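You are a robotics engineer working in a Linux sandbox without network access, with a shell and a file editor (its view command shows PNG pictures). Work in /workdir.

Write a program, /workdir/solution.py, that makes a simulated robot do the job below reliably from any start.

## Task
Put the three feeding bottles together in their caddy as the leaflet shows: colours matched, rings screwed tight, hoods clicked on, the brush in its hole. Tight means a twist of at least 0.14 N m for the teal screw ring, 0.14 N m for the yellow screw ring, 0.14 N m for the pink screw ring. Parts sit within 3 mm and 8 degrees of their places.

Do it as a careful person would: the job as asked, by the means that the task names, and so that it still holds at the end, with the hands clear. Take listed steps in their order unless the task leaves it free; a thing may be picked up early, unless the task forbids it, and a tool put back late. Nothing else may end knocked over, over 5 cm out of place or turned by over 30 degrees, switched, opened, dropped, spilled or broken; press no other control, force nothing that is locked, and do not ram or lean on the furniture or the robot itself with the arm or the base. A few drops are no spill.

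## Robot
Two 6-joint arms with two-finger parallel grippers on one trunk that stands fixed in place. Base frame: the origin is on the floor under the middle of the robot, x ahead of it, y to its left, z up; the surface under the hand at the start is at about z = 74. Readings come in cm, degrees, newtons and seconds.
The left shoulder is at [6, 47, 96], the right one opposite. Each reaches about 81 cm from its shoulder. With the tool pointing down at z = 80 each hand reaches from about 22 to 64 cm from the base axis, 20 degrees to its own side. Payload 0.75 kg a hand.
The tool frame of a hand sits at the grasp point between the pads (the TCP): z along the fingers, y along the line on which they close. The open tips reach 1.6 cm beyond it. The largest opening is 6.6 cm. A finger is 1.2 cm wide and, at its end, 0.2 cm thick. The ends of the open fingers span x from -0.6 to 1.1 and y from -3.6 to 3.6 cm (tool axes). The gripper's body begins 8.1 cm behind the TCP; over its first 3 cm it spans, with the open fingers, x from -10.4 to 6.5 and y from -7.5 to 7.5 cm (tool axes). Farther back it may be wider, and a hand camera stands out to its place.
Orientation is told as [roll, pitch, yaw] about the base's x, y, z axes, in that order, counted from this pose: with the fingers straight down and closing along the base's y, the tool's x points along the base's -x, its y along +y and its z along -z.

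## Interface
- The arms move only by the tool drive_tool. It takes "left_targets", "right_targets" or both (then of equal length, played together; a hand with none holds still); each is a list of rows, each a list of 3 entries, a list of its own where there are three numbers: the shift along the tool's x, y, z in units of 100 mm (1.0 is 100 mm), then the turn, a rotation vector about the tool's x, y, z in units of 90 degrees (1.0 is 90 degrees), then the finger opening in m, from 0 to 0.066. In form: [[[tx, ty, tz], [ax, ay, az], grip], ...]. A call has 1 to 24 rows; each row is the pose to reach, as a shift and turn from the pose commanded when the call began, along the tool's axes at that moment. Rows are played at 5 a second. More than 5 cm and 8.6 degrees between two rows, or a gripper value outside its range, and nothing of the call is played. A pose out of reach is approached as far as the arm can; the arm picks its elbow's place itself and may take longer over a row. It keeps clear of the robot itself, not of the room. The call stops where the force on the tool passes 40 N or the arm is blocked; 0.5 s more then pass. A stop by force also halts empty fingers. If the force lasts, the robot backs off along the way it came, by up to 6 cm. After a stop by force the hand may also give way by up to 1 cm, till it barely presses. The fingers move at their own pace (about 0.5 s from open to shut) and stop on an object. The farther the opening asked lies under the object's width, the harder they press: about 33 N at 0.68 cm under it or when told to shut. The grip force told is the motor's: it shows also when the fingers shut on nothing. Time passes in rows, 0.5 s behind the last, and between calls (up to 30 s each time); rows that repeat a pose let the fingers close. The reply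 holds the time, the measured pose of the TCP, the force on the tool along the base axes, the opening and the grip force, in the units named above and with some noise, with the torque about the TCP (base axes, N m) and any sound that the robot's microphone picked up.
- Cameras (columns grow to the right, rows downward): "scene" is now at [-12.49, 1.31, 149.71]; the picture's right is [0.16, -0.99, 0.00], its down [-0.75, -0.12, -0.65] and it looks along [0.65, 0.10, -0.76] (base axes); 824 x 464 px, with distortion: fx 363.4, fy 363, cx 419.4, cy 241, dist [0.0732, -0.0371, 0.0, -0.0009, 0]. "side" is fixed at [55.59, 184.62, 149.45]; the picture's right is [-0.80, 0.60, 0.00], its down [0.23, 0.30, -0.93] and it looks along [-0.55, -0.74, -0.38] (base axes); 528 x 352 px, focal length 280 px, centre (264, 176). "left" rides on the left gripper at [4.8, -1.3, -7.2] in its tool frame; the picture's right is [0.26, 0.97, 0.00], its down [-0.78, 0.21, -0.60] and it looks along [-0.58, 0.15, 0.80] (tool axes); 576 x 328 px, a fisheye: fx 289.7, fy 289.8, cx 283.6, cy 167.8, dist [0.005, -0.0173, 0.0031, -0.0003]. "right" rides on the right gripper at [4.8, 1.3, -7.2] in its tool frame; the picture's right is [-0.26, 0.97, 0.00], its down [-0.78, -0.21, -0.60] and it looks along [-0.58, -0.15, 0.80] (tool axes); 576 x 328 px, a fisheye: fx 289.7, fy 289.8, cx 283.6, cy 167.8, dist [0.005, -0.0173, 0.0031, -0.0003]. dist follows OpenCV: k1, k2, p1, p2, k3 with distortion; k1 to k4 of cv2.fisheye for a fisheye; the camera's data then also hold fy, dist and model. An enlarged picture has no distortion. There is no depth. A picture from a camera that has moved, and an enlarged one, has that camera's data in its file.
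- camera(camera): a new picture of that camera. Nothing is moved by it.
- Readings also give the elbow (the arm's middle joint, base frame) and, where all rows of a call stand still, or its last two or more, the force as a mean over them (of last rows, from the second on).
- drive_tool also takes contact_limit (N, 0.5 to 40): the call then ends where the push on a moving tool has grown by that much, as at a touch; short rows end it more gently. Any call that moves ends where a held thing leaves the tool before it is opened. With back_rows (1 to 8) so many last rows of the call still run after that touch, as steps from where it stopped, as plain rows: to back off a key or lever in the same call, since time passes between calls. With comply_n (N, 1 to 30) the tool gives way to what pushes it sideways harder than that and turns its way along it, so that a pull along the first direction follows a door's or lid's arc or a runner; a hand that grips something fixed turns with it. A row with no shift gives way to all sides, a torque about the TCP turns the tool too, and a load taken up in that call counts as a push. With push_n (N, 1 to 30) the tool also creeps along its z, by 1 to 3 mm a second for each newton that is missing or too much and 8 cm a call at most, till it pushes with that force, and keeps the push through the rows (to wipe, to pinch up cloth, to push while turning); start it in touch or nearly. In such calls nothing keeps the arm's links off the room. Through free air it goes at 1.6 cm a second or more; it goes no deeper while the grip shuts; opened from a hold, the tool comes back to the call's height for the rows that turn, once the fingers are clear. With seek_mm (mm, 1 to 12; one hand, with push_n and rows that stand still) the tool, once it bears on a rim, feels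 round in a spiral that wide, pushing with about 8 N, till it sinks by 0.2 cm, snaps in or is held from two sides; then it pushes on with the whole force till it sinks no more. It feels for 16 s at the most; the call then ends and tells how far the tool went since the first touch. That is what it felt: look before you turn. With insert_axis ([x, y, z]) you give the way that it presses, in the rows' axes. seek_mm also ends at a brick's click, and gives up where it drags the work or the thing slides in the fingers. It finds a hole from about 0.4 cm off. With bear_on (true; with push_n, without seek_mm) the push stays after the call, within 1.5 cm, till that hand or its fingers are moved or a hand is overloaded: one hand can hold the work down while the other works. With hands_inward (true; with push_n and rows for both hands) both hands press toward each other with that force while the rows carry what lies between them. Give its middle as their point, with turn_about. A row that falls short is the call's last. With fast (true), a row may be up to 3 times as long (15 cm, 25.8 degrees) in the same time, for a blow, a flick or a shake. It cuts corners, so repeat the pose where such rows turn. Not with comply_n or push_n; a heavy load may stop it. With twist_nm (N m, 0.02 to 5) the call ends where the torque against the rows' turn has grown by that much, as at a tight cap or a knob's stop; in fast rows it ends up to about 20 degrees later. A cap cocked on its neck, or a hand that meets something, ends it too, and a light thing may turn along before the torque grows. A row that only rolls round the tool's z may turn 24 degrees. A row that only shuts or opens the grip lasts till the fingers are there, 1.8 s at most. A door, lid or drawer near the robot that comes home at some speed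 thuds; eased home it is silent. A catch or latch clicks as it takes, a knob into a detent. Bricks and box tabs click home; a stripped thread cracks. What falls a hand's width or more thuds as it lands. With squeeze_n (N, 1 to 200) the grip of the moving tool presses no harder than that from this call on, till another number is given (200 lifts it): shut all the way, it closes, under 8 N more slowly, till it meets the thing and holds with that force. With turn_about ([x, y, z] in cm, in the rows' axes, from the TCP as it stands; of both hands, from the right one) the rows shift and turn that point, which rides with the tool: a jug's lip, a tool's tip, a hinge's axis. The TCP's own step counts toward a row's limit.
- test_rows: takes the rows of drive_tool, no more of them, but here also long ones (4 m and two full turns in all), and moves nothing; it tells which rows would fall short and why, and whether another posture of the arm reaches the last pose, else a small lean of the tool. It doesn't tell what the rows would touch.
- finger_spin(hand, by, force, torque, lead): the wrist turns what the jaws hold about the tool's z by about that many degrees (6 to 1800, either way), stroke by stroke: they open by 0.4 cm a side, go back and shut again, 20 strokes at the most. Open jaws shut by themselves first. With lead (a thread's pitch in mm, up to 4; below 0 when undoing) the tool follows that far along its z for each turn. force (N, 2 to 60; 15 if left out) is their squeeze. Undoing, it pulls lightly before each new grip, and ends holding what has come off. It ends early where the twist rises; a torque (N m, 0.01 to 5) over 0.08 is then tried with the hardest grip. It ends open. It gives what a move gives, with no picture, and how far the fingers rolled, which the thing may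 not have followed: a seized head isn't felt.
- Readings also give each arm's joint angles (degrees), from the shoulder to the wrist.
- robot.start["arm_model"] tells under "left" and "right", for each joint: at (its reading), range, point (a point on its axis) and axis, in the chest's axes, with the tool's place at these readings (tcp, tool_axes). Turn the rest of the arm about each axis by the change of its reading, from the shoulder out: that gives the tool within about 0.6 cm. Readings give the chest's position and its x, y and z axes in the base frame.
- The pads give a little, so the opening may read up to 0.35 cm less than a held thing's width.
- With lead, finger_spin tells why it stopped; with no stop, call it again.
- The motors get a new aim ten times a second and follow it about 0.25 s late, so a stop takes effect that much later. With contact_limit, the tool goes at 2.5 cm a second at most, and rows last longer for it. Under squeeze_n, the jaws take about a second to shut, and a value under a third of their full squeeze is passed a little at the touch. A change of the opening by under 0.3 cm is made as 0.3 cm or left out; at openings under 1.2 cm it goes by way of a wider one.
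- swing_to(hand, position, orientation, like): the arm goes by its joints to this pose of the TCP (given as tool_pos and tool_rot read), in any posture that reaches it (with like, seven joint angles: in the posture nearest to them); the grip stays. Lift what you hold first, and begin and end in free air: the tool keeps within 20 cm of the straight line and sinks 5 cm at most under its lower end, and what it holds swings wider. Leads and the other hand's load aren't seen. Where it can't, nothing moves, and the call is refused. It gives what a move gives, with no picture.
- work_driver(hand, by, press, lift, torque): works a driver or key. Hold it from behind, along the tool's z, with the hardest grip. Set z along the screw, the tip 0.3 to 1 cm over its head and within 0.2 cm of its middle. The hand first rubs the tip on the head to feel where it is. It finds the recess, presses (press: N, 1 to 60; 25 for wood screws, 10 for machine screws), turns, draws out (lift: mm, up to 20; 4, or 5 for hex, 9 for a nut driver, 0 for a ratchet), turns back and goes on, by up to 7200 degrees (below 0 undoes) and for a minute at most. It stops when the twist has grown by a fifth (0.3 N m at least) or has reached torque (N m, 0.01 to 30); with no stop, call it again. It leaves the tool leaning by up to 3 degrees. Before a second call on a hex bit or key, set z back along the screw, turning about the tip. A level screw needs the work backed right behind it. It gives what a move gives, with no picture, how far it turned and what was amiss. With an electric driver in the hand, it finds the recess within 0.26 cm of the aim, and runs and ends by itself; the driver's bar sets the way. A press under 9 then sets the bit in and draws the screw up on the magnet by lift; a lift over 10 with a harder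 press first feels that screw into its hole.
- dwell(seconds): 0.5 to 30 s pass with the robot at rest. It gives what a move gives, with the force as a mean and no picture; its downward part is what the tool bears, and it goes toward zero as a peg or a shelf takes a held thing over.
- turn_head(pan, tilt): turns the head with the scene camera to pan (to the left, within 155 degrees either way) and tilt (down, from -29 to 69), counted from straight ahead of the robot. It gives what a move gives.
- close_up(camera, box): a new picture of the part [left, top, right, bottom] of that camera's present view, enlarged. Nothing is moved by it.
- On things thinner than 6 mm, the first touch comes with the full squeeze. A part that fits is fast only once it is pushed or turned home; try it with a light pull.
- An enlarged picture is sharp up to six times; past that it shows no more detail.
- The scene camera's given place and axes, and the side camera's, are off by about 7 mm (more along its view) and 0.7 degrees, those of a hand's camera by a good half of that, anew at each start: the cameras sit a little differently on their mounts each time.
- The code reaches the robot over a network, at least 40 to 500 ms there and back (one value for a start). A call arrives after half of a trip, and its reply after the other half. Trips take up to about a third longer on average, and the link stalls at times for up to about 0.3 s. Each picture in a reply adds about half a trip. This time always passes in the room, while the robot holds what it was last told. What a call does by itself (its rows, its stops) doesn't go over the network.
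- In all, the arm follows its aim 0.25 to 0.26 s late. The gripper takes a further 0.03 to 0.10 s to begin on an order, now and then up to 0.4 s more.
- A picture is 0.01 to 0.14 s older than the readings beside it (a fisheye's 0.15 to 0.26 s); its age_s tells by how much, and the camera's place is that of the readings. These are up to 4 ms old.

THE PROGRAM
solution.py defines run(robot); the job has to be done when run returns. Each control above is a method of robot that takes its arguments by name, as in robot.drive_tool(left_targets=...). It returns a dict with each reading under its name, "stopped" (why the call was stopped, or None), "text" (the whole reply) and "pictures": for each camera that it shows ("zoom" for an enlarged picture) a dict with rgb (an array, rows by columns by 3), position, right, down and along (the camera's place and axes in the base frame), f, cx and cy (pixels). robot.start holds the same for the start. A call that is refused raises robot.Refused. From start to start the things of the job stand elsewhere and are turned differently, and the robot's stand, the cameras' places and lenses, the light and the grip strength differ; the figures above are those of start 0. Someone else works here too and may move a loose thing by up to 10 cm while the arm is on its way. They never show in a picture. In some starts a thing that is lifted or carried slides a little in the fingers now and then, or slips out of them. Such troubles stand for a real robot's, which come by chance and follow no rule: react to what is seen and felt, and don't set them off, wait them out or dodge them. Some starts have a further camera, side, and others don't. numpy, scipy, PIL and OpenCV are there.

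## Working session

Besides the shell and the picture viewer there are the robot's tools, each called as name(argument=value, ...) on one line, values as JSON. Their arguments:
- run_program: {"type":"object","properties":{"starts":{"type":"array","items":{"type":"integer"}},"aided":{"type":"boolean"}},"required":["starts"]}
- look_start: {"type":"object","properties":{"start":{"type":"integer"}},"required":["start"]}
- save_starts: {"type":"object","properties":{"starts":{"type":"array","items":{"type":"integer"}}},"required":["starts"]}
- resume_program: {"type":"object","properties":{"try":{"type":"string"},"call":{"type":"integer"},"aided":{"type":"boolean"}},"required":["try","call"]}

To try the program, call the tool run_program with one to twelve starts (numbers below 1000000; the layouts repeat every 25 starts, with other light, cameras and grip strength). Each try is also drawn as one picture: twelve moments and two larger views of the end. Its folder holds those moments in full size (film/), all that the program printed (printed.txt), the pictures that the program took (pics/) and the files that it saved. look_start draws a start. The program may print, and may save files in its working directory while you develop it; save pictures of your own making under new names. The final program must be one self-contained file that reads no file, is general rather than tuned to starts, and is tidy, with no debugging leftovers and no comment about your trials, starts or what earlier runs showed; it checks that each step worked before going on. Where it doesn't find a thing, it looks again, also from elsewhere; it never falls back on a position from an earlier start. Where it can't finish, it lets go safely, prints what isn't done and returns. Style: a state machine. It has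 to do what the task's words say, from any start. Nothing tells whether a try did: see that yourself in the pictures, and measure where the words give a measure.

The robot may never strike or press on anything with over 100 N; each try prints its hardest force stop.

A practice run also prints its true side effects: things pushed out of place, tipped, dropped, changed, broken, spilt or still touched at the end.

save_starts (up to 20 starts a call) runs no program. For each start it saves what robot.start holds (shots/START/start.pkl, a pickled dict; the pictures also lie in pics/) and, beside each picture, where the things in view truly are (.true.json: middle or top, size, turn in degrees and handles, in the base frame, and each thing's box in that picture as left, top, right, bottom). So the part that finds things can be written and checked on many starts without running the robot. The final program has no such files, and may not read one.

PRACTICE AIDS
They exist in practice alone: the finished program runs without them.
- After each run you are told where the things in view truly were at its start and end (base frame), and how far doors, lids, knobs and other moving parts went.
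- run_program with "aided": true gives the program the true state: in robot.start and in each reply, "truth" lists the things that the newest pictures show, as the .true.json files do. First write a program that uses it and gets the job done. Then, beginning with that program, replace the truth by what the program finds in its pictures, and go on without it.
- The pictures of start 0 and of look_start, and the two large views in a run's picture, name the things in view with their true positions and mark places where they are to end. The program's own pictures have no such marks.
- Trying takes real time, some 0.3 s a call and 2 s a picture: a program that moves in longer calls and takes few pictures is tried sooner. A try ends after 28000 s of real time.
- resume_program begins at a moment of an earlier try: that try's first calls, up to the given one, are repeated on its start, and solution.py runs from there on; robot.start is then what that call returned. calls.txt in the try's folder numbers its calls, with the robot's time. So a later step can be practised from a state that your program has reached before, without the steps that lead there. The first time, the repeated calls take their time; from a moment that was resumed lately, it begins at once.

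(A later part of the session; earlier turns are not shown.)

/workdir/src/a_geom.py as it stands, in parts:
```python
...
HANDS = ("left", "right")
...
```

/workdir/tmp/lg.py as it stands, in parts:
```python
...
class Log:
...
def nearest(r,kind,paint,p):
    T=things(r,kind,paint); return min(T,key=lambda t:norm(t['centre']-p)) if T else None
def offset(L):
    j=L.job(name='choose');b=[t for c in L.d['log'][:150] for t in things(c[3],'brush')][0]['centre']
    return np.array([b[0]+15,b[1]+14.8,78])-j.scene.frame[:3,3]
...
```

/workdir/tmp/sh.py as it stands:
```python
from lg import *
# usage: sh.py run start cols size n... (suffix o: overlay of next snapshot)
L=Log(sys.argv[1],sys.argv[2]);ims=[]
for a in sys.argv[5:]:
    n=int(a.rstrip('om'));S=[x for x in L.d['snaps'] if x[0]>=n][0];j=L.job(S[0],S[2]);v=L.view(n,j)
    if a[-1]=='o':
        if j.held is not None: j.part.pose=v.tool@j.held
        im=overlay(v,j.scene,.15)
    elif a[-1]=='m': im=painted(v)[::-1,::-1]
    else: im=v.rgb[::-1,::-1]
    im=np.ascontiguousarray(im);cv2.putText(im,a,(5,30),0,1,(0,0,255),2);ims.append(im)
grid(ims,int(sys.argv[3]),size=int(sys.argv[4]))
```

```bash
cd /workdir/tmp && export OMP_NUM_THREADS=1 OPENBLAS_NUM_THREADS=1 && grep -v STATE ../runs/018_start2/notes.txt | cut -c1-170 | awk -F'[[ ]' '$2>=575 && $2<=635 || $2>=715 && $2<=745' ; grep -v STATE ../runs/018_start3/notes.txt | cut -c1-170 | awk -F'[[ ]' '$2>=670 && $2<=725' ; cat > tr.py <<'EOF'
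from lg import *
L=Log(sys.argv[1],sys.argv[2]);kind=sys.argv[3];p=np.array(eval(sys.argv[4]),float);print(offset(L))
for n in range(int(sys.argv[5]),int(sys.argv[6])+1):
    c=L.calls[n];r=c[3];t=nearest(r,kind,None,p)
    print(n,c[1],[ (r[h+'_tool_pos'],r[h+'_finger_gap'],r[h+'_contact_force']) for h in HANDS if h+'_targets' in c[2]],t and (t['centre'],t['tilt']),r.get('heard',''))
EOF
python3 tr.py 18 2 vent 43.8,28.9,77.7 586 596;python3 tr.py 18 3 ring 68.6,-10.2,76 682 690;  python3 sh.py 18 2 4 400 580o 583o 586o 631 732 736 740 769 2>&1 | tail -1
```

```text
[576 919s] caddy [array([ 0.07,  0.07, -0.04]), array([ 0.09,  0.05, -0.04])]
[576 919s] in place? teal bottle [-0.01 -0.09  0.02] across 0.09 tilt 2.7 share 0.34 cover 0.93 sight 1.14
[576 919s] in place? yellow bottle [ 0.   -0.1   0.09] across 0.14 tilt 1.9 share 0.29 cover 0.91 sight 1.10
[576 919s] in place? pink bottle [0.07 0.04 0.16] across 0.16 tilt 1.7 share 0.36 cover 0.96 sight 1.19
[576 919s] move purple vent left 35 0 2.1 hole 0 [53.64  0.26 80.32]
[580 930s] follow purple vent [43.82 28.82 74.1 ] [-0. -0.  1.] moved [-0.11 -0.03  0.03] share 0.74 cover 0.95 sight 1.00
[583 935s] follow purple vent [43.81 28.92 74.07] [ 0. -0.  1.] moved [ 0.    0.1  -0.03] share 0.74 cover 0.93 sight 1.00
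[586 938s] follow purple vent [43.81 28.93 74.06] [ 0. -0.  1.] moved [ 0.    0.01 -0.01] share 0.74 cover 0.97 sight 1.00
[593 948s] gripped 0.0 of 2.1 miss 0.09 [ 0.06  0.16 -0.2 ]
[593 948s] SETBACK the fingers missed the purple vent
[603 972s] search purple vent True [43.69 29.31 75.25] lost []
[610 988s] caddy [array([ 0.09,  0.04, -0.07]), array([ 0.09,  0.1 , -0.  ])]
[610 988s] in place? teal bottle [ 0.05 -0.13  0.05] across 0.15 tilt 2.5 share 0.35 cover 0.92 sight 1.13
[610 988s] in place? yellow bottle [-0.04 -0.09  0.13] across 0.14 tilt 1.9 share 0.31 cover 0.92 sight 1.11
[610 988s] in place? pink bottle [0.07 0.06 0.17] across 0.17 tilt 2.0 share 0.36 cover 0.97 sight 1.17
[610 988s] move purple vent left 45 0 2.1 hole 0 [53.64  0.26 80.32]
[614 998s] follow purple vent [46.33 26.9  74.33] [-0.72  0.65  0.24] moved [-0.05  0.03 -0.02] share 0.87 cover 0.94 sight 1.00
[617 1005s] follow purple vent [46.34 26.88 74.35] [-0.72  0.65  0.24] moved [ 0.01 -0.02  0.03] share 0.89 cover 0.99 sight 1.00
[620 1008s] follow purple vent [46.34 26.89 74.32] [-0.72  0.65  0.25] moved [ 0.    0.01 -0.02] share 0.90 cover 0.98 sight 1.00
[627 1017s] gripped 1.95 of 2.1 miss 0.06 [-0.23 -0.08  0.08]
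[630 1019s] in hand [ 5.7  -0.33  6.51] [-0.71  0.04 -0.7 ] moved [ 0.09 -0.33  0.11] 2.6 share 0.82 cover 0.95 gap 1.95
[634 1031s] in hand [ 5.7  -0.36  6.48] [-0.71  0.05 -0.7 ] moved [-0.   -0.03 -0.03] 0.1 share 0.84 cover 0.97 gap 1.95
[717 1173s] caddy [array([ 0.07,  0.07, -0.03]), array([ 0.09,  0.06, -0.05])]
[717 1173s] in place? purple vent [0.13 0.1  0.01] across 0.16 tilt 1.1 share 0.76 cover 0.97 sight 1.01
[717 1173s] in place? purple vent [-0.05 -0.    0.09] across 0.06 tilt 2.0 share 0.70 cover 0.93 sight 1.77
[717 1173s] in place? purple vent [0.13 0.06 0.07] across 0.16 tilt 1.4 share 0.67 cover 0.95 sight 1.70
[717 1173s] move tan teat right 35 0 2.96 hole 0 [53.64  0.26 86.82]
[722 1187s] follow tan teat [37.36  5.97 74.98] [-0. -0.  1.] moved [-0.07 -0.04  0.05] share 0.93 cover 0.99 sight 1.00
[725 1193s] follow tan teat [37.37  5.96 74.99] [-0. -0.  1.] moved [ 0.01 -0.01  0.  ] share 0.94 cover 0.98 sight 1.00
[728 1196s] follow tan teat [37.37  5.96 74.99] [-0. -0.  1.] moved [0. 0. 0.] share 0.93 cover 0.98 sight 1.00
[733 1204s] gripped 3.29 of 2.96 miss 0.04 [-0.04 -0.15 -0.19]
[736 1206s] in hand [0.53 0.02 2.17] [-0.56  0.   -0.83] moved [-0.34  0.02  0.26] 0.7 share 0.42 cover 0.90 gap 3.32
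[739 1212s] in hand [0.38 0.05 2.36] [-0.57 -0.01 -0.82] moved [-0.15  0.03  0.19] 0.6 share 0.45 cover 0.92 gap 3.32
[673 1127s] caddy [array([-0.01,  0.01,  0.04]), array([ 0.02, -0.02,  0.03])]
[673 1127s] in place? tan teat [-0.1   0.15  0.25] across 0.31 tilt 4.9 share 0.39 cover 0.80 sight 1.57
[673 1127s] in place? tan teat [0.12 0.23 0.23] across 0.34 tilt 1.0 share 0.24 cover 0.66 sight 2.00
[673 1127s] in place? tan teat [0.02 0.09 0.07] across 0.11 tilt 0.5 share 0.74 cover 0.98 sight 1.89
[673 1127s] move teal ring right 40 0 4.4 hole None [41.34 12.56 75.16]
[676 1134s] follow teal ring [ 68.29 -10.46  75.26] [0.   0.01 1.  ] moved [0.11 0.11 0.05] share 0.79 cover 0.96 sight 0.94
[679 1139s] follow teal ring [ 68.25 -10.61  75.29] [-0.01  0.    1.  ] moved [-0.06 -0.15  0.03] share 0.74 cover 0.97 sight 0.91
[682 1143s] follow teal ring [ 68.25 -10.61  75.28] [-0.01 -0.    1.  ] moved [-0.   -0.01 -0.01] share 0.70 cover 0.99 sight 0.90
[687 1150s] gripped 4.99 of 4.4 miss 0.07 [ 0.09  0.01 -0.07]
[687 1150s] SETBACK the fingers missed the teal ring
[696 1165s] search teal ring True [ 68.29 -10.47  76.76] lost []
[703 1183s] caddy [array([-0.01, -0.03,  0.04]), array([0.01, 0.02, 0.03])]
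[703 1183s] in place? tan teat [-0.08  0.12  0.27] across 0.30 tilt 2.1 share 0.32 cover 0.76 sight 2.00
[703 1183s] in place? tan teat [0.11 0.25 0.24] across 0.35 tilt 1.2 share 0.24 cover 0.66 sight 2.00
[703 1183s] in place? tan teat [0.03 0.09 0.06] across 0.11 tilt 0.4 share 0.70 cover 0.98 sight 1.92
[703 1183s] move teal ring right 45 0 4.4 hole None [41.34 12.56 75.16]
[708 1198s] follow teal ring [ 68.39 -10.22  75.25] [-0.01 -0.01  1.  ] moved [ 0.09  0.24 -0.15] share 0.79 cover 0.97 sight 1.00
[711 1205s] follow teal ring [ 68.37 -10.41  75.29] [-0.01 -0.01  1.  ] moved [-0.03 -0.19  0.03] share 0.68 cover 0.97 sight 0.91
[714 1208s] follow teal ring [ 68.38 -10.41  75.27] [-0.02 -0.01  1.  ] moved [ 0.    0.   -0.01] share 0.61 cover 0.95 sight 0.94
[718 1215s] gripped 0.0 of 4.4 miss 0.07 [0.07 0.05 0.06]
[718 1215s] SETBACK the fingers missed the teal ring
[-0.14  0.04 -0.02]
586 close_up [] ([43.8, 28.9, 77.7], 0) 
587 drive_tool [([45.19, 27.35, 85.2], 3.88, [0.0, -0.6, 2.3])] ([43.8, 28.9, 77.7], 0) 
588 drive_tool [([45.12, 27.4, 85.03], 3.88, [11.3, -5.6, -2.5])] ([43.8, 28.9, 77.7], 0) 
589 drive_tool [([44.06, 28.52, 82.69], 3.88, [6.7, -5.1, -3.6])] ([43.8, 28.9, 77.7], 0) 
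590 drive_tool [([43.93, 28.62, 82.76], 3.88, [-6.6, 4.0, 0.9])] ([43.8, 28.9, 77.7], 0) 
591 drive_tool [([43.84, 28.63, 82.22], 3.88, [1.0, -0.6, 2.4])] ([43.5, 29.1, 77.8], 6) 
592 drive_tool [([43.86, 28.75, 82.27], 3.88, [-8.7, 4.8, 2.5])] ([43.6, 29.3, 75.3], 76) 
593 drive_tool [([43.92, 28.82, 82.21], 0.0, [-2.6, 2.1, 1.4])] ([43.6, 29.3, 75.3], 76) 
594 dwell [] ([43.6, 29.3, 75.3], 76) 
595 drive_tool [([43.9, 28.87, 82.23], 3.91, [-5.1, 3.3, 1.9])] ([43.6, 29.3, 75.3], 76) 
596 drive_tool [([46.68, 25.96, 88.13], 3.91, [-11.9, 7.2, -1.2])] ([43.6, 29.3, 75.3], 76) 
[ 0.19  0.33 -0.16]
682 close_up [] ([68.6, -10.2, 76.3], 0) 
683 drive_tool [([66.31, -11.34, 81.74], 5.34, [-10.0, -6.0, 3.2])] ([68.6, -10.2, 76.3], 0) 
684 drive_tool [([66.4, -11.26, 81.76], 5.34, [1.2, 0.9, 2.9])] ([68.6, -10.2, 76.3], 0) 
685 drive_tool [([67.92, -10.35, 79.43], 5.34, [-12.6, -7.7, 3.4])] ([68.6, -10.2, 76.3], 0) 
686 drive_tool [([68.01, -10.37, 79.18], 5.34, [-12.8, -8.0, 2.5])] ([68.6, -10.2, 76.3], 0) 
687 drive_tool [([68.04, -10.38, 79.19], 4.99, [-5.1, -1.7, 2.8])] ([68.7, -10.1, 76.4], 1) 
688 dwell [] ([68.8, -10.1, 76.4], 1) 
689 drive_tool [([68.17, -10.48, 79.22], 5.97, [-2.4, -1.4, 2.1])] ([68.7, -10.1, 76.3], 0) 
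690 drive_tool [([64.27, -12.91, 84.56], 5.97, [12.9, 7.1, -3.9])] ([68.7, -10.1, 76.3], 0) 
KeyError: 631
```

```bash
cd /workdir && wc -l src/*.py && cat src/a_geom.py src/b_arm.py
```

```text
   127 src/a_geom.py
   206 src/b_arm.py
   316 src/c_view.py
   189 src/d_parts.py
   278 src/e_scene.py
   245 src/f_plan.py
   529 src/g_job.py
    23 src/x_base.py
    23 src/x_body.py
    80 src/x_dev.py
    72 src/x_gather.py
    24 src/x_screw.py
  2112 total
import collections
import contextlib
import copy
import functools
import itertools
import math

import cv2
import numpy as np
from scipy.ndimage import map_coordinates
from scipy.spatial.transform import Rotation

# Lengths are in cm and angles in degrees. A pose is a 4 x 4 matrix in the base frame.
UP = np.array([0.0, 0.0, 1.0])
TOOL_DOWN = np.diag([-1.0, 1.0, -1.0])
HANDS = ("left", "right")


# ---------------------------------------------------------------- geometry

def unit(v):
    v = np.asarray(v, float)
    return v / np.maximum(np.linalg.norm(v, axis=-1, keepdims=True), 1e-12)


def norm(v):
    return np.linalg.norm(v, axis=-1)


def angle(a, b):
    return np.degrees(np.arccos(np.clip(np.sum(unit(a) * unit(b), -1), -1, 1)))


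def turn(vector):
    """Rotation matrix of a rotation vector."""
    return Rotation.from_rotvec(vector, degrees=True).as_matrix()


def turn_of(matrix):
    return Rotation.from_matrix(matrix).as_rotvec(degrees=True)


def about(axis, degrees):
    """Rotation matrices about coordinate axis 0, 1 or 2."""
    a = np.radians(degrees)
    i, j = (axis + 1) % 3, (axis + 2) % 3
    m = np.zeros(np.shape(a) + (3, 3))
    m[..., axis, axis] = 1
    m[..., i, i] = m[..., j, j] = np.cos(a)
    m[..., j, i] = np.sin(a)
    m[..., i, j] = -np.sin(a)
    return m


def aligning(a, b):
    """The least rotation that takes direction a to direction b."""
    axis = np.cross(a, b)
    if norm(axis) < 1e-9:
        axis = frame_on(a)[:, 0]
    return turn(unit(axis) * angle(a, b))


def frame_on(z):
    """Some rotation matrix whose third column is z."""
    z = unit(z)
    x = unit(np.cross([0, 1, 0] if abs(z[1]) < 0.9 else [1, 0, 0], z))
    return np.c_[x, np.cross(z, x), z]


def pose(rotation=np.eye(3), position=(0, 0, 0)):
    rotation, position = np.asarray(rotation, float), np.asarray(position, float)
    m = np.zeros(np.broadcast_shapes(rotation.shape[:-2], position.shape[:-1]) + (4, 4))
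    m[..., :3, :3], m[..., :3, 3], m[..., 3, 3] = rotation, position, 1
    return m


def inverse(m):
    back = np.swapaxes(m[..., :3, :3], -1, -2)
    return pose(back, -(back @ m[..., :3, 3:])[..., 0])


def apply(m, points):
    """Points (n x 3) moved by one pose or by a stack of poses."""
    return points @ np.swapaxes(m[..., :3, :3], -1, -2) + m[..., None, :3, 3]


def shifted(m, shift):
    out = m.copy()
    out[..., :3, 3] += shift
    return out


def backed(m, distance):
    """The tool pose drawn back along its own fingers."""
    return shifted(m, -distance * m[..., :3, 2])


def nudged(m, step):
    """The pose shifted by step[:3] and turned about its origin by step[3:]."""
    return pose(turn(step[3:]) @ m[:3, :3], m[:3, 3] + step[:3])


def between(a, b, shares):
    shares = np.asarray(shares, float)[:, None]
    spin = turn_of(b[:3, :3] @ a[:3, :3].T)
    return pose(turn(shares * spin) @ a[:3, :3], a[:3, 3] + shares * (b[:3, 3] - a[:3, 3]))


def gap_between(a, b):
    """Distance and angle between two poses."""
    return norm(a[:3, 3] - b[:3, 3]), norm(turn_of(a[:3, :3].T @ b[:3, :3]))


def pointing(azimuth, tilt, roll=0.0):
    """Tool axes with the fingers tilted from straight down toward an azimuth."""
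    return about(2, azimuth) @ about(1, -np.asarray(tilt)) @ TOOL_DOWN @ about(2, roll)


def gauss_newton(residuals, x, rounds, step=1e-3):
    """Least squares by numeric derivatives; gives the solution and its information matrix."""
    x = np.array(x, float)
    for _ in range(rounds):
        r = residuals(x)
        jac = np.array([residuals(x + step * e) - r for e in np.eye(len(x))]).T / step
        info = jac.T @ jac
        x -= np.linalg.solve(info + 1e-9 * np.eye(len(x)), jac.T @ r)
    return x, info


# ---------------------------------------------------------------- the arms

JOINTS = [0, 1, 3, 4, 5, 6]
FULL_OPENING = 6.6
# Calibration of an arm: joint offsets, shift and tilt of its foot, shift and turn of its camera.
CALIBRATION_SPREAD = np.array([1, 1, 1, 2.5, 2.5, 3] + [0.2] * 3 + [0.35] * 2 + [0.35] * 3 + [0.35] * 3)
JOINT_STIFFNESS = np.array([1.4, 4.6, 3.9, 0.95, 0.95, 0.17])  # N m a degree


class Setback(Exception):
    """A step did not work; the state machine decides how to go on."""


class Arm:
    """One arm: its kinematics, its calibration and its moves, all in true poses."""

    def __init__(self, robot, name):
        self.robot, self.name = robot, name
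        model = robot.start["arm_model"][name]
        point = np.array(model["point"])
        at = np.array(model["at"])[JOINTS]
        chest = np.round(robot.start["chest position"], 1)
        self.side = np.sign(point[1, 1])
        self.mirror = np.array([-self.side, 1, 1, -self.side, 1, -self.side])
        self.limits = np.array(model["range"])[JOINTS]
        self.shoulder = point[1] + chest
        self.upper = norm(point[3] - point[1])
        self.fore = norm(point[5] - point[3])
        self.hand = norm(model["tcp"] - point[5])
        out, _, up = (point[3] - point[1]) @ about(2, at[0] * self.mirror[0])
        self.bend = math.degrees(math.atan2(out, up)) - at[1]
        tool = self.forward(at)
        self.mount = inverse(tool) @ picture_pose(robot.start["pictures"][name])
        self.calibration = np.zeros(len(CALIBRATION_SPREAD))
        self.white = np.ones(3)
        self.opening = FULL_OPENING
        self.lead = np.zeros(6)
        self.aim = None
        self.heard = ""
        self.note(robot.start)

    # -- kinematics of the readings

    def links(self, q):
        """Elbow, wrist and tool axes for joint angles."""
        a = np.asarray(q, float) * self.mirror
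        waist = about(2, a[..., 0])
        elbow = self.shoulder + self.upper * (waist @ about(1, a[..., 1] + self.bend))[..., 2]
        forearm = waist @ about(1, a[..., 1] + a[..., 2])
        axes = forearm @ about(2, a[..., 3]) @ about(1, a[..., 4]) @ about(2, a[..., 5])
        return elbow, elbow + self.fore * forearm[..., 2], axes

    def forward(self, q):
        _, wrist, axes = self.links(q)
        return pose(axes, wrist + self.hand * axes[..., 2])

    def backward(self, tool):
        """Joint angles with the elbow up, and the reach that the wrist has to spare."""
        w = tool[..., :3, 3] - self.hand * tool[..., :3, 2] - self.shoulder
        far = norm(w)
        inner = np.arccos(np.clip((self.upper ** 2 + far ** 2 - self.fore ** 2)
                                  / (2 * self.upper * far), -1, 1))
        outer = np.arccos(np.clip((far ** 2 - self.upper ** 2 - self.fore ** 2)
                                  / (2 * self.upper * self.fore), -1, 1))
        waist = np.degrees(np.arctan2(w[..., 1], w[..., 0]))
        lean = np.degrees(np.arctan2(norm(w[..., :2]), w[..., 2]) - inner) - self.bend
        elbow = np.degrees(outer) + self.bend
        m = np.swapaxes(about(2, waist) @ about(1, lean + elbow), -1, -2) @ tool[..., :3, :3]
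        wrist = np.degrees([np.arctan2(m[..., 1, 2], m[..., 0, 2]),
                            np.arccos(np.clip(m[..., 2, 2], -1, 1)),
                            np.arctan2(m[..., 2, 1], -m[..., 2, 0])])
        return np.stack([waist, lean, elbow, *wrist], -1) * self.mirror, self.upper + self.fore - far

    # -- kinematics of the true poses

    def tool_at(self, q, calibration=None):
        c = self.calibration if calibration is None else calibration
        return self.foot(c) @ self.forward(q + c[:6])

    def foot(self, c):
        tilt = about(0, c[9]) @ about(1, c[10])
        return pose(tilt, self.shoulder + c[6:9] - tilt @ self.shoulder)

    def camera_mount(self, calibration=None):
        c = self.calibration if calibration is None else calibration
        return nudged(self.mount, c[11:])

    def joints_for(self, tool):
        q, spare = self.backward(inverse(self.foot(self.calibration)) @ tool)
        return q - self.calibration[:6], spare

    def ease(self, tool):
        """Reach to spare at a pose; below zero where a joint is near its stop or the wrist is straight."""
        q, spare = self.joints_for(tool)
        room = (np.minimum(q - self.limits[:, 0], self.limits[:, 1] - q) - [5, 1, 24, 50, 5, 6]).min(-1)
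        return np.minimum(spare - 0.6, np.minimum(room, q[..., 4] - 12) / 3)

    @property
    def tool(self):
        return self.tool_at(self.q)

    # -- readings

    def note(self, reply):
        """Take in a reply; the finer position reading sharpens the rounded joint angles."""
        q = np.array(reply[self.name + "_joint angles"], float)[JOINTS]
        places = self.forward(q + np.r_[np.zeros((1, 6)), 0.01 * np.eye(6)])[:, :3, 3]
        slope = (places[1:] - places[0]).T / 0.01
        miss = reply[self.name + "_tool_pos"] - places[0]
        self.q = q + slope.T @ np.linalg.solve(slope @ slope.T + 0.02 * np.eye(3), miss)
        self.gap = reply[self.name + "_finger_gap"]
        self.reply = reply
        self.heard += str(reply.get("heard", ""))

    # -- moves

    def slack(self, q):
        """How far each joint sags behind its aim, and half the width of its friction band."""
        elbow, wrist, axes = self.links(q)
        load = (0.075 * norm((elbow - self.shoulder)[:2]) + 0.125 * norm((wrist - self.shoulder)[:2])
                + 0.7 * norm(axes[:2, 2]))
        return (np.array([0, 0.16 * load - 0.05, 0.55, 0, 0.05, 0]),
                np.array([0.15, 0.105 * load, 0.3, 0.15, 0.15, 0.18]))

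    def wind_up(self, q, press):
        """How far the aims must lie beyond the joints for the tool to press straight down with a force."""
        heights = self.forward(q + np.r_[np.zeros((1, 6)), 0.01 * np.eye(6)])[:, 2, 3] / 100
        return -press * (heights[1:] - heights[0]) / math.radians(0.01) / JOINT_STIFFNESS

    def send(self, aims, opening=None, **options):
        """Drive through joint aims; gives the reason if the robot stopped on the way."""
        self.opening = self.opening if opening is None else opening
        for first in range(0, len(aims), 24):
            chunk = np.asarray(aims[first:first + 24])
            steps = inverse(self.forward(self.aim)) @ self.forward(chunk)
            rows = [[(s[:3, 3] / 10).tolist(), (turn_of(s[:3, :3]) / 90).tolist(), self.opening / 100]
                    for s in steps]
            reply = self.robot.drive_tool(**{self.name + "_targets": rows}, **options)
            self.note(reply)
            self.aim = chunk[-1]
            stopped = reply["stopped"] or ("out of reach" in reply["text"] and "out of reach")
            if stopped:
                self.aim, self.lead = self.q, np.zeros(6)
                with contextlib.suppress(self.robot.Refused):
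                    self.swing(self.tool)
                return stopped
        return None

    def follow(self, path, opening=None, press=0.0, **options):
        """Drive along joint angles, leading each joint by its sag and friction, and pressing down by so many N."""
        aims, last = [], self.q
        for q, force in zip(path, np.broadcast_to(press, len(path))):
            sag, band = self.slack(q)
            moving = abs(q - last) > 0.03
            self.lead = np.where(moving, np.sign(q - last), self.lead)
            last = np.where(moving, q, last)
            aims.append(q - sag + self.lead * band + self.wind_up(q, force))
        return self.send(aims, opening, **options)

    def joint_path(self, start, goal, pace=1.0):
        """Joint angles from start to goal, spaced as rows, with a gentle start and end."""
        tools = self.forward(np.linspace(start, goal, 9))
        length, spin = np.max([gap_between(a, b) for a, b in zip(tools, tools[1:])], 0) * 8
        count = int(max(length / 3.0, spin / 5.5) / pace) + 1
        shares = np.r_[0.4, np.arange(1, count + 1) - 0.1, count + 0.45, count + 0.7] / (count + 0.7)
        return start + shares[:, None] * (goal - start)

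    def line(self, goal, pace=1.0, start=None):
        """Joint angles along a straight line of the tool, pace cm a row."""
        start = self.tool if start is None else start
        length, spin = gap_between(start, goal)
        count = int(max(length / pace, spin / min(4 * pace, 5))) + 1
        return self.joints_for(between(start, goal, np.arange(1, count + 1) / count))[0]

    def settle(self, goal, within=0.07, tries=6, height=0.15):
        """Correct until the tool stands at the goal; gives the distance that remains sideways."""
        for attempt in range(tries + 1):
            tool = self.tool
            miss = goal[:3, 3] - tool[:3, 3]
            skew = gap_between(tool, goal)[1]
            if attempt == tries or (norm(miss[:2]) < within and abs(miss[2]) < height and skew < 1.0):
                return norm(miss[:2])
            want = self.joints_for(goal if skew > 0.7 else pose(tool[:3, :3], goal[:3, 3]))[0]
            sag, band = self.slack(want)
            way, lead = np.sign(want - self.q), self.aim + sag - self.q
            moving = abs(want - self.q) > np.array([0.025, 0.05, 0.05, 0.1, 0.1, 0.1])
            self.lead = np.where(moving, way, self.lead)
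            aim = want - sag + way * np.clip(way * lead, 0.9 * band, 2.0 * band + 0.3)
            self.send([np.where(moving, aim, self.aim)])

    def swing(self, goal):
        """Go to a pose by the robot's own joint move, which also tells the aim afresh."""
        q = self.joints_for(goal)[0]
        aim = q - self.slack(q)[0]
        tool = self.forward(aim)
        angles = Rotation.from_matrix(tool[:3, :3] @ TOOL_DOWN).as_euler("xyz", degrees=True)
        self.note(self.robot.swing_to(hand=self.name, position=tool[:3, 3].tolist(),
                                      orientation=angles.tolist(), like=np.insert(aim, 2, 0).tolist()))
        self.aim, self.lead = aim, np.zeros(6)

    def grip(self, opening, **options):
        """Set the fingers and wait for them."""
        self.send([self.aim] * 4, opening, **options)
        return self.gap
```

```bash
cd /workdir && cat src/c_view.py
```

```text
# ---------------------------------------------------------------- pictures

def picture_pose(picture):
    u, _, v = np.linalg.svd(np.c_[picture["right"], picture["down"], picture["along"]])
    return pose(u @ v, picture["position"])


def lens_pixels(lens, points):
    """Pixels of points in a camera's own axes."""
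    x, y, z = np.moveaxis(points, -1, 0)
    if "dist" in lens:
        r = np.maximum(np.hypot(x, y), 1e-9)
        theta = np.arctan2(r, z)
        scale = theta * np.polyval([*lens["dist"][3::-1], 1], np.minimum(theta, 1.4) ** 2) / r
    else:
        scale = 1 / np.maximum(z, 0.3)
    return np.stack([lens["cx"] + lens["f"] * scale * x, lens["cy"] + lens["f"] * scale * y], -1)


# The corners of the finger on the +y side, in tool axes, with the jaws shut.
FINGER = np.array([[x, y, z] for z, xs, ys in ((1.6, (-0.5, 0.85), (0, 0.25)), (-2.5, (-2.3, 2.2), (0.3, 2.2)),
                                              (-4.6, (-3.0, 2.6), (0.5, 2.7))) for x in xs for y in ys])


class View:
    """An enlarged, undistorted picture from a hand camera."""

    def __init__(self, arm, picture):
        self.arm, self.rgb = arm, picture["rgb"]
        self.lens = {key: picture[key] for key in ("f", "cx", "cy")}
        self.q = arm.backward(picture_pose(picture) @ inverse(arm.mount))[0]
        self.gap = arm.gap
        self.outlines = {}
        self.update()

    def hsv(self):
        balanced = (self.rgb / (255 * self.arm.white)).astype(np.float32)
        return cv2.split(cv2.cvtColor(cv2.GaussianBlur(balanced, (0, 0), 0.8), cv2.COLOR_RGB2HSV))

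    def blind(self):
        """Where the hand's own fingers hide the view."""
        mask = np.zeros(self.rgb.shape[:2], np.uint8)
        for side in (1, -1):
            corners = (FINGER[:, None] + ball([0, self.gap / 2, 0], 0.2)).reshape(-1, 3) * [1, side, 1]
            pixels = np.clip(self.pixels(apply(self.tool, corners)), -3e4, 3e4)
            cv2.fillConvexPoly(mask, cv2.convexHull(pixels.astype(np.int32)), 1)
        return mask > 0

    def readable(self):
        """Where there is light enough to tell a colour."""
        return ~self.blind & (self.hsv[2] > 0.13)

    def masks(self):
        """Where each colour shows."""
        hue, saturation, _ = self.hsv

        def within(low, high, least):
            return (hue > low) & (hue < high) & (saturation > least) & self.readable

        def cleaned(mask):
            return cv2.morphologyEx(mask.astype(np.uint8), cv2.MORPH_OPEN, np.ones((3, 3))) > 0

        warm, golden = within(27, 62, 0.3), hue + 35 * saturation > 63
        orange = cleaned(within(8, 29, 0.5) & (hue < 9 + 28 * saturation))
        tan = cleaned(warm & ~golden & ~orange)
        return {"teal": cleaned(within(150, 192, 0.3)), "pink": cleaned(within(315, 358, 0.24)),
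                "yellow": cleaned(warm & ~tan & ~orange & (saturation > 0.38)), "tan": tan, "orange": orange,
                "purple": cleaned(within(232, 285, 0.18))}

    def sharp(self):
        """Where the colour changes abruptly, away from the fingers."""
        smooth = cv2.GaussianBlur(self.rgb.astype(np.float32), (0, 0), 1.2)
        change = norm(np.concatenate([cv2.Sobel(smooth, -1, 1, 0), cv2.Sobel(smooth, -1, 0, 1)], -1)) / 8
        near_fingers = cv2.dilate(self.blind.astype(np.uint8), np.ones((5, 5))) > 0
        return (change > 1.5 + 0.015 * norm(smooth)) & ~near_fingers

    def outline(self, mask):
        """The places between the pixels where the patches of a mask end at a sharp edge."""
        if id(mask) not in self.outlines:
            whole = filled(mask)
            across = np.argwhere((whole[:, 1:] != whole[:, :-1]) & self.sharp[:, 1:]) + [0, 0.5]
            down = np.argwhere((whole[1:] != whole[:-1]) & self.sharp[1:]) + [0.5, 0]
            self.outlines[id(mask)] = mask, np.vstack([across, down])[:, ::-1]
        return self.outlines[id(mask)][1]

    def update(self):
        """Take the camera's pose from the arm's present calibration."""
        self.tool = self.arm.tool_at(self.q)
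        self.camera = self.tool @ self.arm.camera_mount()
        self.eye = self.camera[:3, 3]

    def pixels(self, points, camera=None):
        camera = self.camera if camera is None else camera
        return lens_pixels(self.lens, (points - camera[:3, 3]) @ camera[:3, :3])

    def rays(self, pixels):
        flat = (np.asarray(pixels, float) - [self.lens["cx"], self.lens["cy"]]) / self.lens["f"]
        return unit(np.concatenate([flat, np.ones_like(flat[..., :1])], -1) @ self.camera[:3, :3].T)

    def on_level(self, pixels, height):
        rays = self.rays(pixels)
        return self.eye + rays * (height - self.eye[2]) / np.minimum(rays[..., 2:], -1e-3)

    def inside(self, pixels, border=0):
        size = np.array(self.rgb.shape[1::-1])
        return np.all((pixels >= border) & (pixels <= size - 1 - border), -1)

    def shows(self, mask, pixels):
        """The mask at these pixels; false outside the picture."""
        at = np.clip(np.round(pixels), 0, np.array(mask.shape[::-1]) - 1).astype(int)
        return mask[at[..., 1], at[..., 0]] & self.inside(pixels)

    @staticmethod
    def sample(image, pixels):
        return map_coordinates(image, [pixels[..., 1], pixels[..., 0]], order=1, mode="nearest")


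def photograph(arm, points, margin=6):
    """A picture of the part of the hand camera's view that holds the points."""
    whole = arm.robot.start["pictures"][arm.name]
    camera = arm.tool @ arm.camera_mount()
    pixels = lens_pixels(whole, (points - camera[:3, 3]) @ camera[:3, :3])
    size = np.array(whole["rgb"].shape[1::-1])
    low = np.clip(pixels.min(0) - margin, 0, size - 50)
    high = np.clip(pixels.max(0) + margin, low + 50, size)
    reply = arm.robot.close_up(camera=arm.name, box=[int(v) for v in (*low, *high)])
    return View(arm, reply["pictures"]["zoom"])


def looking_at(arm, target, distance, azimuth, tilt, roll=0.0):
    """The tool pose that shows a target just beyond the finger tips, at that distance."""
    axes = pointing(azimuth, tilt, roll)
    sight = unit([-0.27, 0.07 * arm.side, 1])
    return pose(axes, target - axes @ (arm.mount[:3, 3] + distance * sight))


def filled(mask):
    """The mask with its holes closed."""
    outlines, _ = cv2.findContours(mask.astype(np.uint8), cv2.RETR_EXTERNAL, cv2.CHAIN_APPROX_SIMPLE)
    return cv2.drawContours(np.zeros(mask.shape, np.uint8), outlines, -1, 1, -1) > 0


def ball(centre, radius):
    return np.asarray(centre) + radius * unit([p for p in itertools.product((-1, 0, 1), repeat=3) if any(p)])


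# ---------------------------------------------------------------- the caddy

# In the caddy's axes: origin on its top at the middle hole, x away from the dots, y along the row.
HOLE_PITCH, HOLE_RADIUS = 8.5, 2.757
DOT_X, DOT_RADIUS = -3.983, 0.79
BRUSH_HOLE_Y, BRUSH_HOLE_RADIUS = -15.1, 0.652
CADDY_LOW, CADDY_HIGH = np.array([-5.31, -17.51, -3.0]), np.array([4.12, 12.9, 0.0])
DOTS = np.array([[DOT_X, i * HOLE_PITCH, 0] for i in (1, 0, -1)])
CADDY_CORNERS = np.array([[x, y, 0] for x, y in ((CADDY_LOW[0], CADDY_LOW[1]), (CADDY_LOW[0], CADDY_HIGH[1]),
                                                 (CADDY_HIGH[0], CADDY_HIGH[1]), (CADDY_HIGH[0], CADDY_LOW[1]))])
COLOURS = ("teal", "yellow", "pink")


def caddy_outline():
    """Points on the edges of the caddy's white top, and their directions into the white."""
    points, inward = [], []
    circles = [([0, dot[1], 0], HOLE_RADIUS, 32) for dot in DOTS] + [(dot, DOT_RADIUS, 20) for dot in DOTS]
    for centre, radius, count in circles + [([0, BRUSH_HOLE_Y, 0], BRUSH_HOLE_RADIUS, 16)]:
        out = about(2, np.arange(count) * 360 / count)[:, :, 0]
        points.append(centre + radius * out)
        inward.append(out)
    for a, b in zip(CADDY_CORNERS, np.roll(CADDY_CORNERS, -1, 0)):
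        shares = np.linspace(0.03, 0.97, int(2 * norm(b - a)))[:, None]
        points.append(a + shares * (b - a))
        inward.append(np.tile(unit(np.cross(b - a, UP)), (len(shares), 1)))
    return np.vstack(points), np.vstack(inward)


CADDY_EDGES, CADDY_INWARD = caddy_outline()


def coloured_dots(view):
    """Round coloured patches on white, as (colour, pixel, area)."""
    hue, saturation, _ = view.hsv
    found = []
    for colour, middle in zip(COLOURS, (172, 47, 338)):
        mask = (abs((hue - middle + 180) % 360 - 180) < 22) & (saturation > 0.27)
        count, labels, stats, centres = cv2.connectedComponentsWithStats(mask.astype(np.uint8))
        for i in range(1, count):
            if 30 < stats[i, 4] < 5000:
                patch = (labels == i).astype(np.uint8)
                rim = cv2.dilate(patch, np.ones((9, 9))) > cv2.dilate(patch, np.ones((5, 5)))
                if np.median(saturation[rim]) < 0.24:
                    found.append((colour, centres[i], stats[i, 4]))
    return found


def row_of_dots(view, height, radius, pitch):
    """Three evenly spaced dots of the three colours: the row's pose, its colours from the left, its places."""
    dots = []
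    for colour, pixel, area in coloured_dots(view):
        place = view.on_level(pixel, height)
        across, down = view.on_level(pixel + np.eye(2), height) - place
        if 0.5 < area * norm(np.cross(across, down)) / (math.pi * radius ** 2) < 2.2:
            dots.append((colour, place))
    best, least = None, 0.29 * pitch
    for row in itertools.permutations(dots, 3):
        a, b, c = (place for _, place in row)
        if len({colour for colour, _ in row}) == 3 and a[1] > c[1]:
            error = abs(norm(a - c) / 2 - pitch) + 1.5 * norm(a + c - 2 * b)
            if error < least:
                along = unit(a - c)
                axes = np.c_[np.cross(along, UP), along, UP]
                best, least = (pose(axes, b), [colour for colour, _ in row], np.array([a, b, c])), error
    return best


def camera_by_caddy(view, camera, reach=(14, 8, 4, 2)):
    """Refine a camera pose, given in the caddy's axes, on the caddy's edges.

    Gives the pose and the information on it, or None where the edges do not fit."""
    white = view.rgb.min(2).astype(np.float32)
    for width in reach:
        at = view.pixels(CADDY_EDGES, camera)
        along = unit(view.pixels(CADDY_EDGES + 0.01 * np.cross(CADDY_INWARD, UP), camera) - at)
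        normal = along[:, ::-1] * [1, -1]
        normal *= np.sign(np.sum((view.pixels(CADDY_EDGES + 0.01 * CADDY_INWARD, camera) - at) * normal, 1))[:, None]
        offsets = np.arange(-width - 2, width + 2.1, 0.5)
        lines = at[:, None] + offsets[:, None] * normal[:, None]
        shade = sum(view.sample(white, lines + k * along[:, None]) for k in (-1, 0, 1)) / 3
        seen = view.inside(lines).all(1)
        if seen.sum() < 100:
            return None
        level = np.median(shade[seen, -1])
        rise = (shade[:, 3:-2] - shade[:, :-5]) * (shade[:, 5:] > 0.88 * level)
        seen &= rise.max(1) > 0.04 * level
        edge = at + (offsets[0] + 0.75 + 0.5 * peak_of(shade[:, 3:-2] - shade[:, :-5], rise.argmax(1)))[:, None] * normal
        if seen.sum() < 100:
            return None

        def misses(step):
            return np.sum((view.pixels(CADDY_EDGES[seen], nudged(camera, step)) - edge[seen]) * normal[seen], 1)

        step = np.zeros(6)
        for _ in range(3):
            weight = 1 / np.hypot(misses(step) / (0.2 * width), 1)
            step, info = gauss_newton(lambda s: weight * misses(s), step, 1)
        miss = abs(misses(step))
        camera = nudged(camera, step)
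    return (camera, info) if np.median(miss) < 0.35 and (miss < 0.6).sum() > 130 else None


def peak_of(rows, index):
    """The place of each row's peak near its index, between the samples."""
    index = np.clip(index, 1, rows.shape[1] - 2)
    a, b, c = (rows[np.arange(len(rows)), index + k] for k in (-1, 0, 1))
    return index + np.clip(0.5 * (a - c) / np.minimum(a - 2 * b + c, -1e-6), -1, 1)


def sight_caddy(view, top):
    """Find the caddy in a picture: the camera's pose in the caddy's axes, its information, the colours."""
    rough = row_of_dots(view, top, DOT_RADIUS, HOLE_PITCH)
    if rough is None:
        return None
    row, colours, places = rough
    camera, pixels = shifted(inverse(row) @ view.camera, DOTS[1]), view.pixels(places)
    step, _ = gauss_newton(lambda s: np.r_[(view.pixels(DOTS, nudged(camera, s)) - pixels).ravel(),
                                           s[:3] / 3, s[3:] / 3], np.zeros(6), 4)
    fit = camera_by_caddy(view, nudged(camera, step))
    return fit and (*fit, colours)


def white_of(view, camera):
    """The camera's colour cast, from the caddy's white top."""
    pixels = view.pixels(CADDY_EDGES + 0.3 * CADDY_INWARD, camera)
    colours = np.stack([view.sample(view.rgb[..., i].astype(float), pixels[view.shows(~view.blind, pixels)])
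                        for i in range(3)], -1)
    return np.median(colours / np.maximum(colours[:, 1:2], 1), 0)


def calibrate(arms, sightings, caddy):
    """Fit the arms' calibrations and the caddy's pose to sightings (view, camera in caddy, information)."""
    size = len(CALIBRATION_SPREAD)
    model_noise = np.diag([0.035] * 3 + [0.05] * 3) ** 2
    weights = [np.linalg.cholesky(np.linalg.inv(0.3 * np.linalg.inv(info) + model_noise)).T
               for _, _, info in sightings]
    spread = np.r_[20, 20, 0.4, 10, np.tile(CALIBRATION_SPREAD, len(arms))]

    def placed(x):
        return nudged(caddy, np.r_[x[:3], 0, 0, x[3]])

    def misses(x):
        out = []
        for i, arm in enumerate(arms):
            own = [k for k, s in enumerate(sightings) if s[0].arm is arm]
            if own:
                c = x[4 + i * size:4 + (i + 1) * size]
                told = (inverse(placed(x)) @ arm.tool_at(np.array([sightings[k][0].q for k in own]), c)
                        @ arm.camera_mount(c))
                seen = np.array([sightings[k][1] for k in own])
                steps = np.c_[told[:, :3, 3] - seen[:, :3, 3],
                              turn_of(told[:, :3, :3] @ np.swapaxes(seen[:, :3, :3], 1, 2))]
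                out += [weights[k] @ step for k, step in zip(own, steps)]
        return np.array(out)

    x = np.r_[np.zeros(4), np.concatenate([arm.calibration for arm in arms])]
    trust = np.ones((len(sightings), 1))
    for _ in range(5):
        x, _ = gauss_newton(lambda v: np.r_[(trust * misses(v)).ravel(), v / spread], x, 1)
        trust = 1 / np.hypot(norm(misses(x)) / 4, 1)[:, None]
    for i, arm in enumerate(arms):
        arm.calibration = x[4 + i * size:4 + (i + 1) * size]
    return placed(x), norm(misses(x))
```

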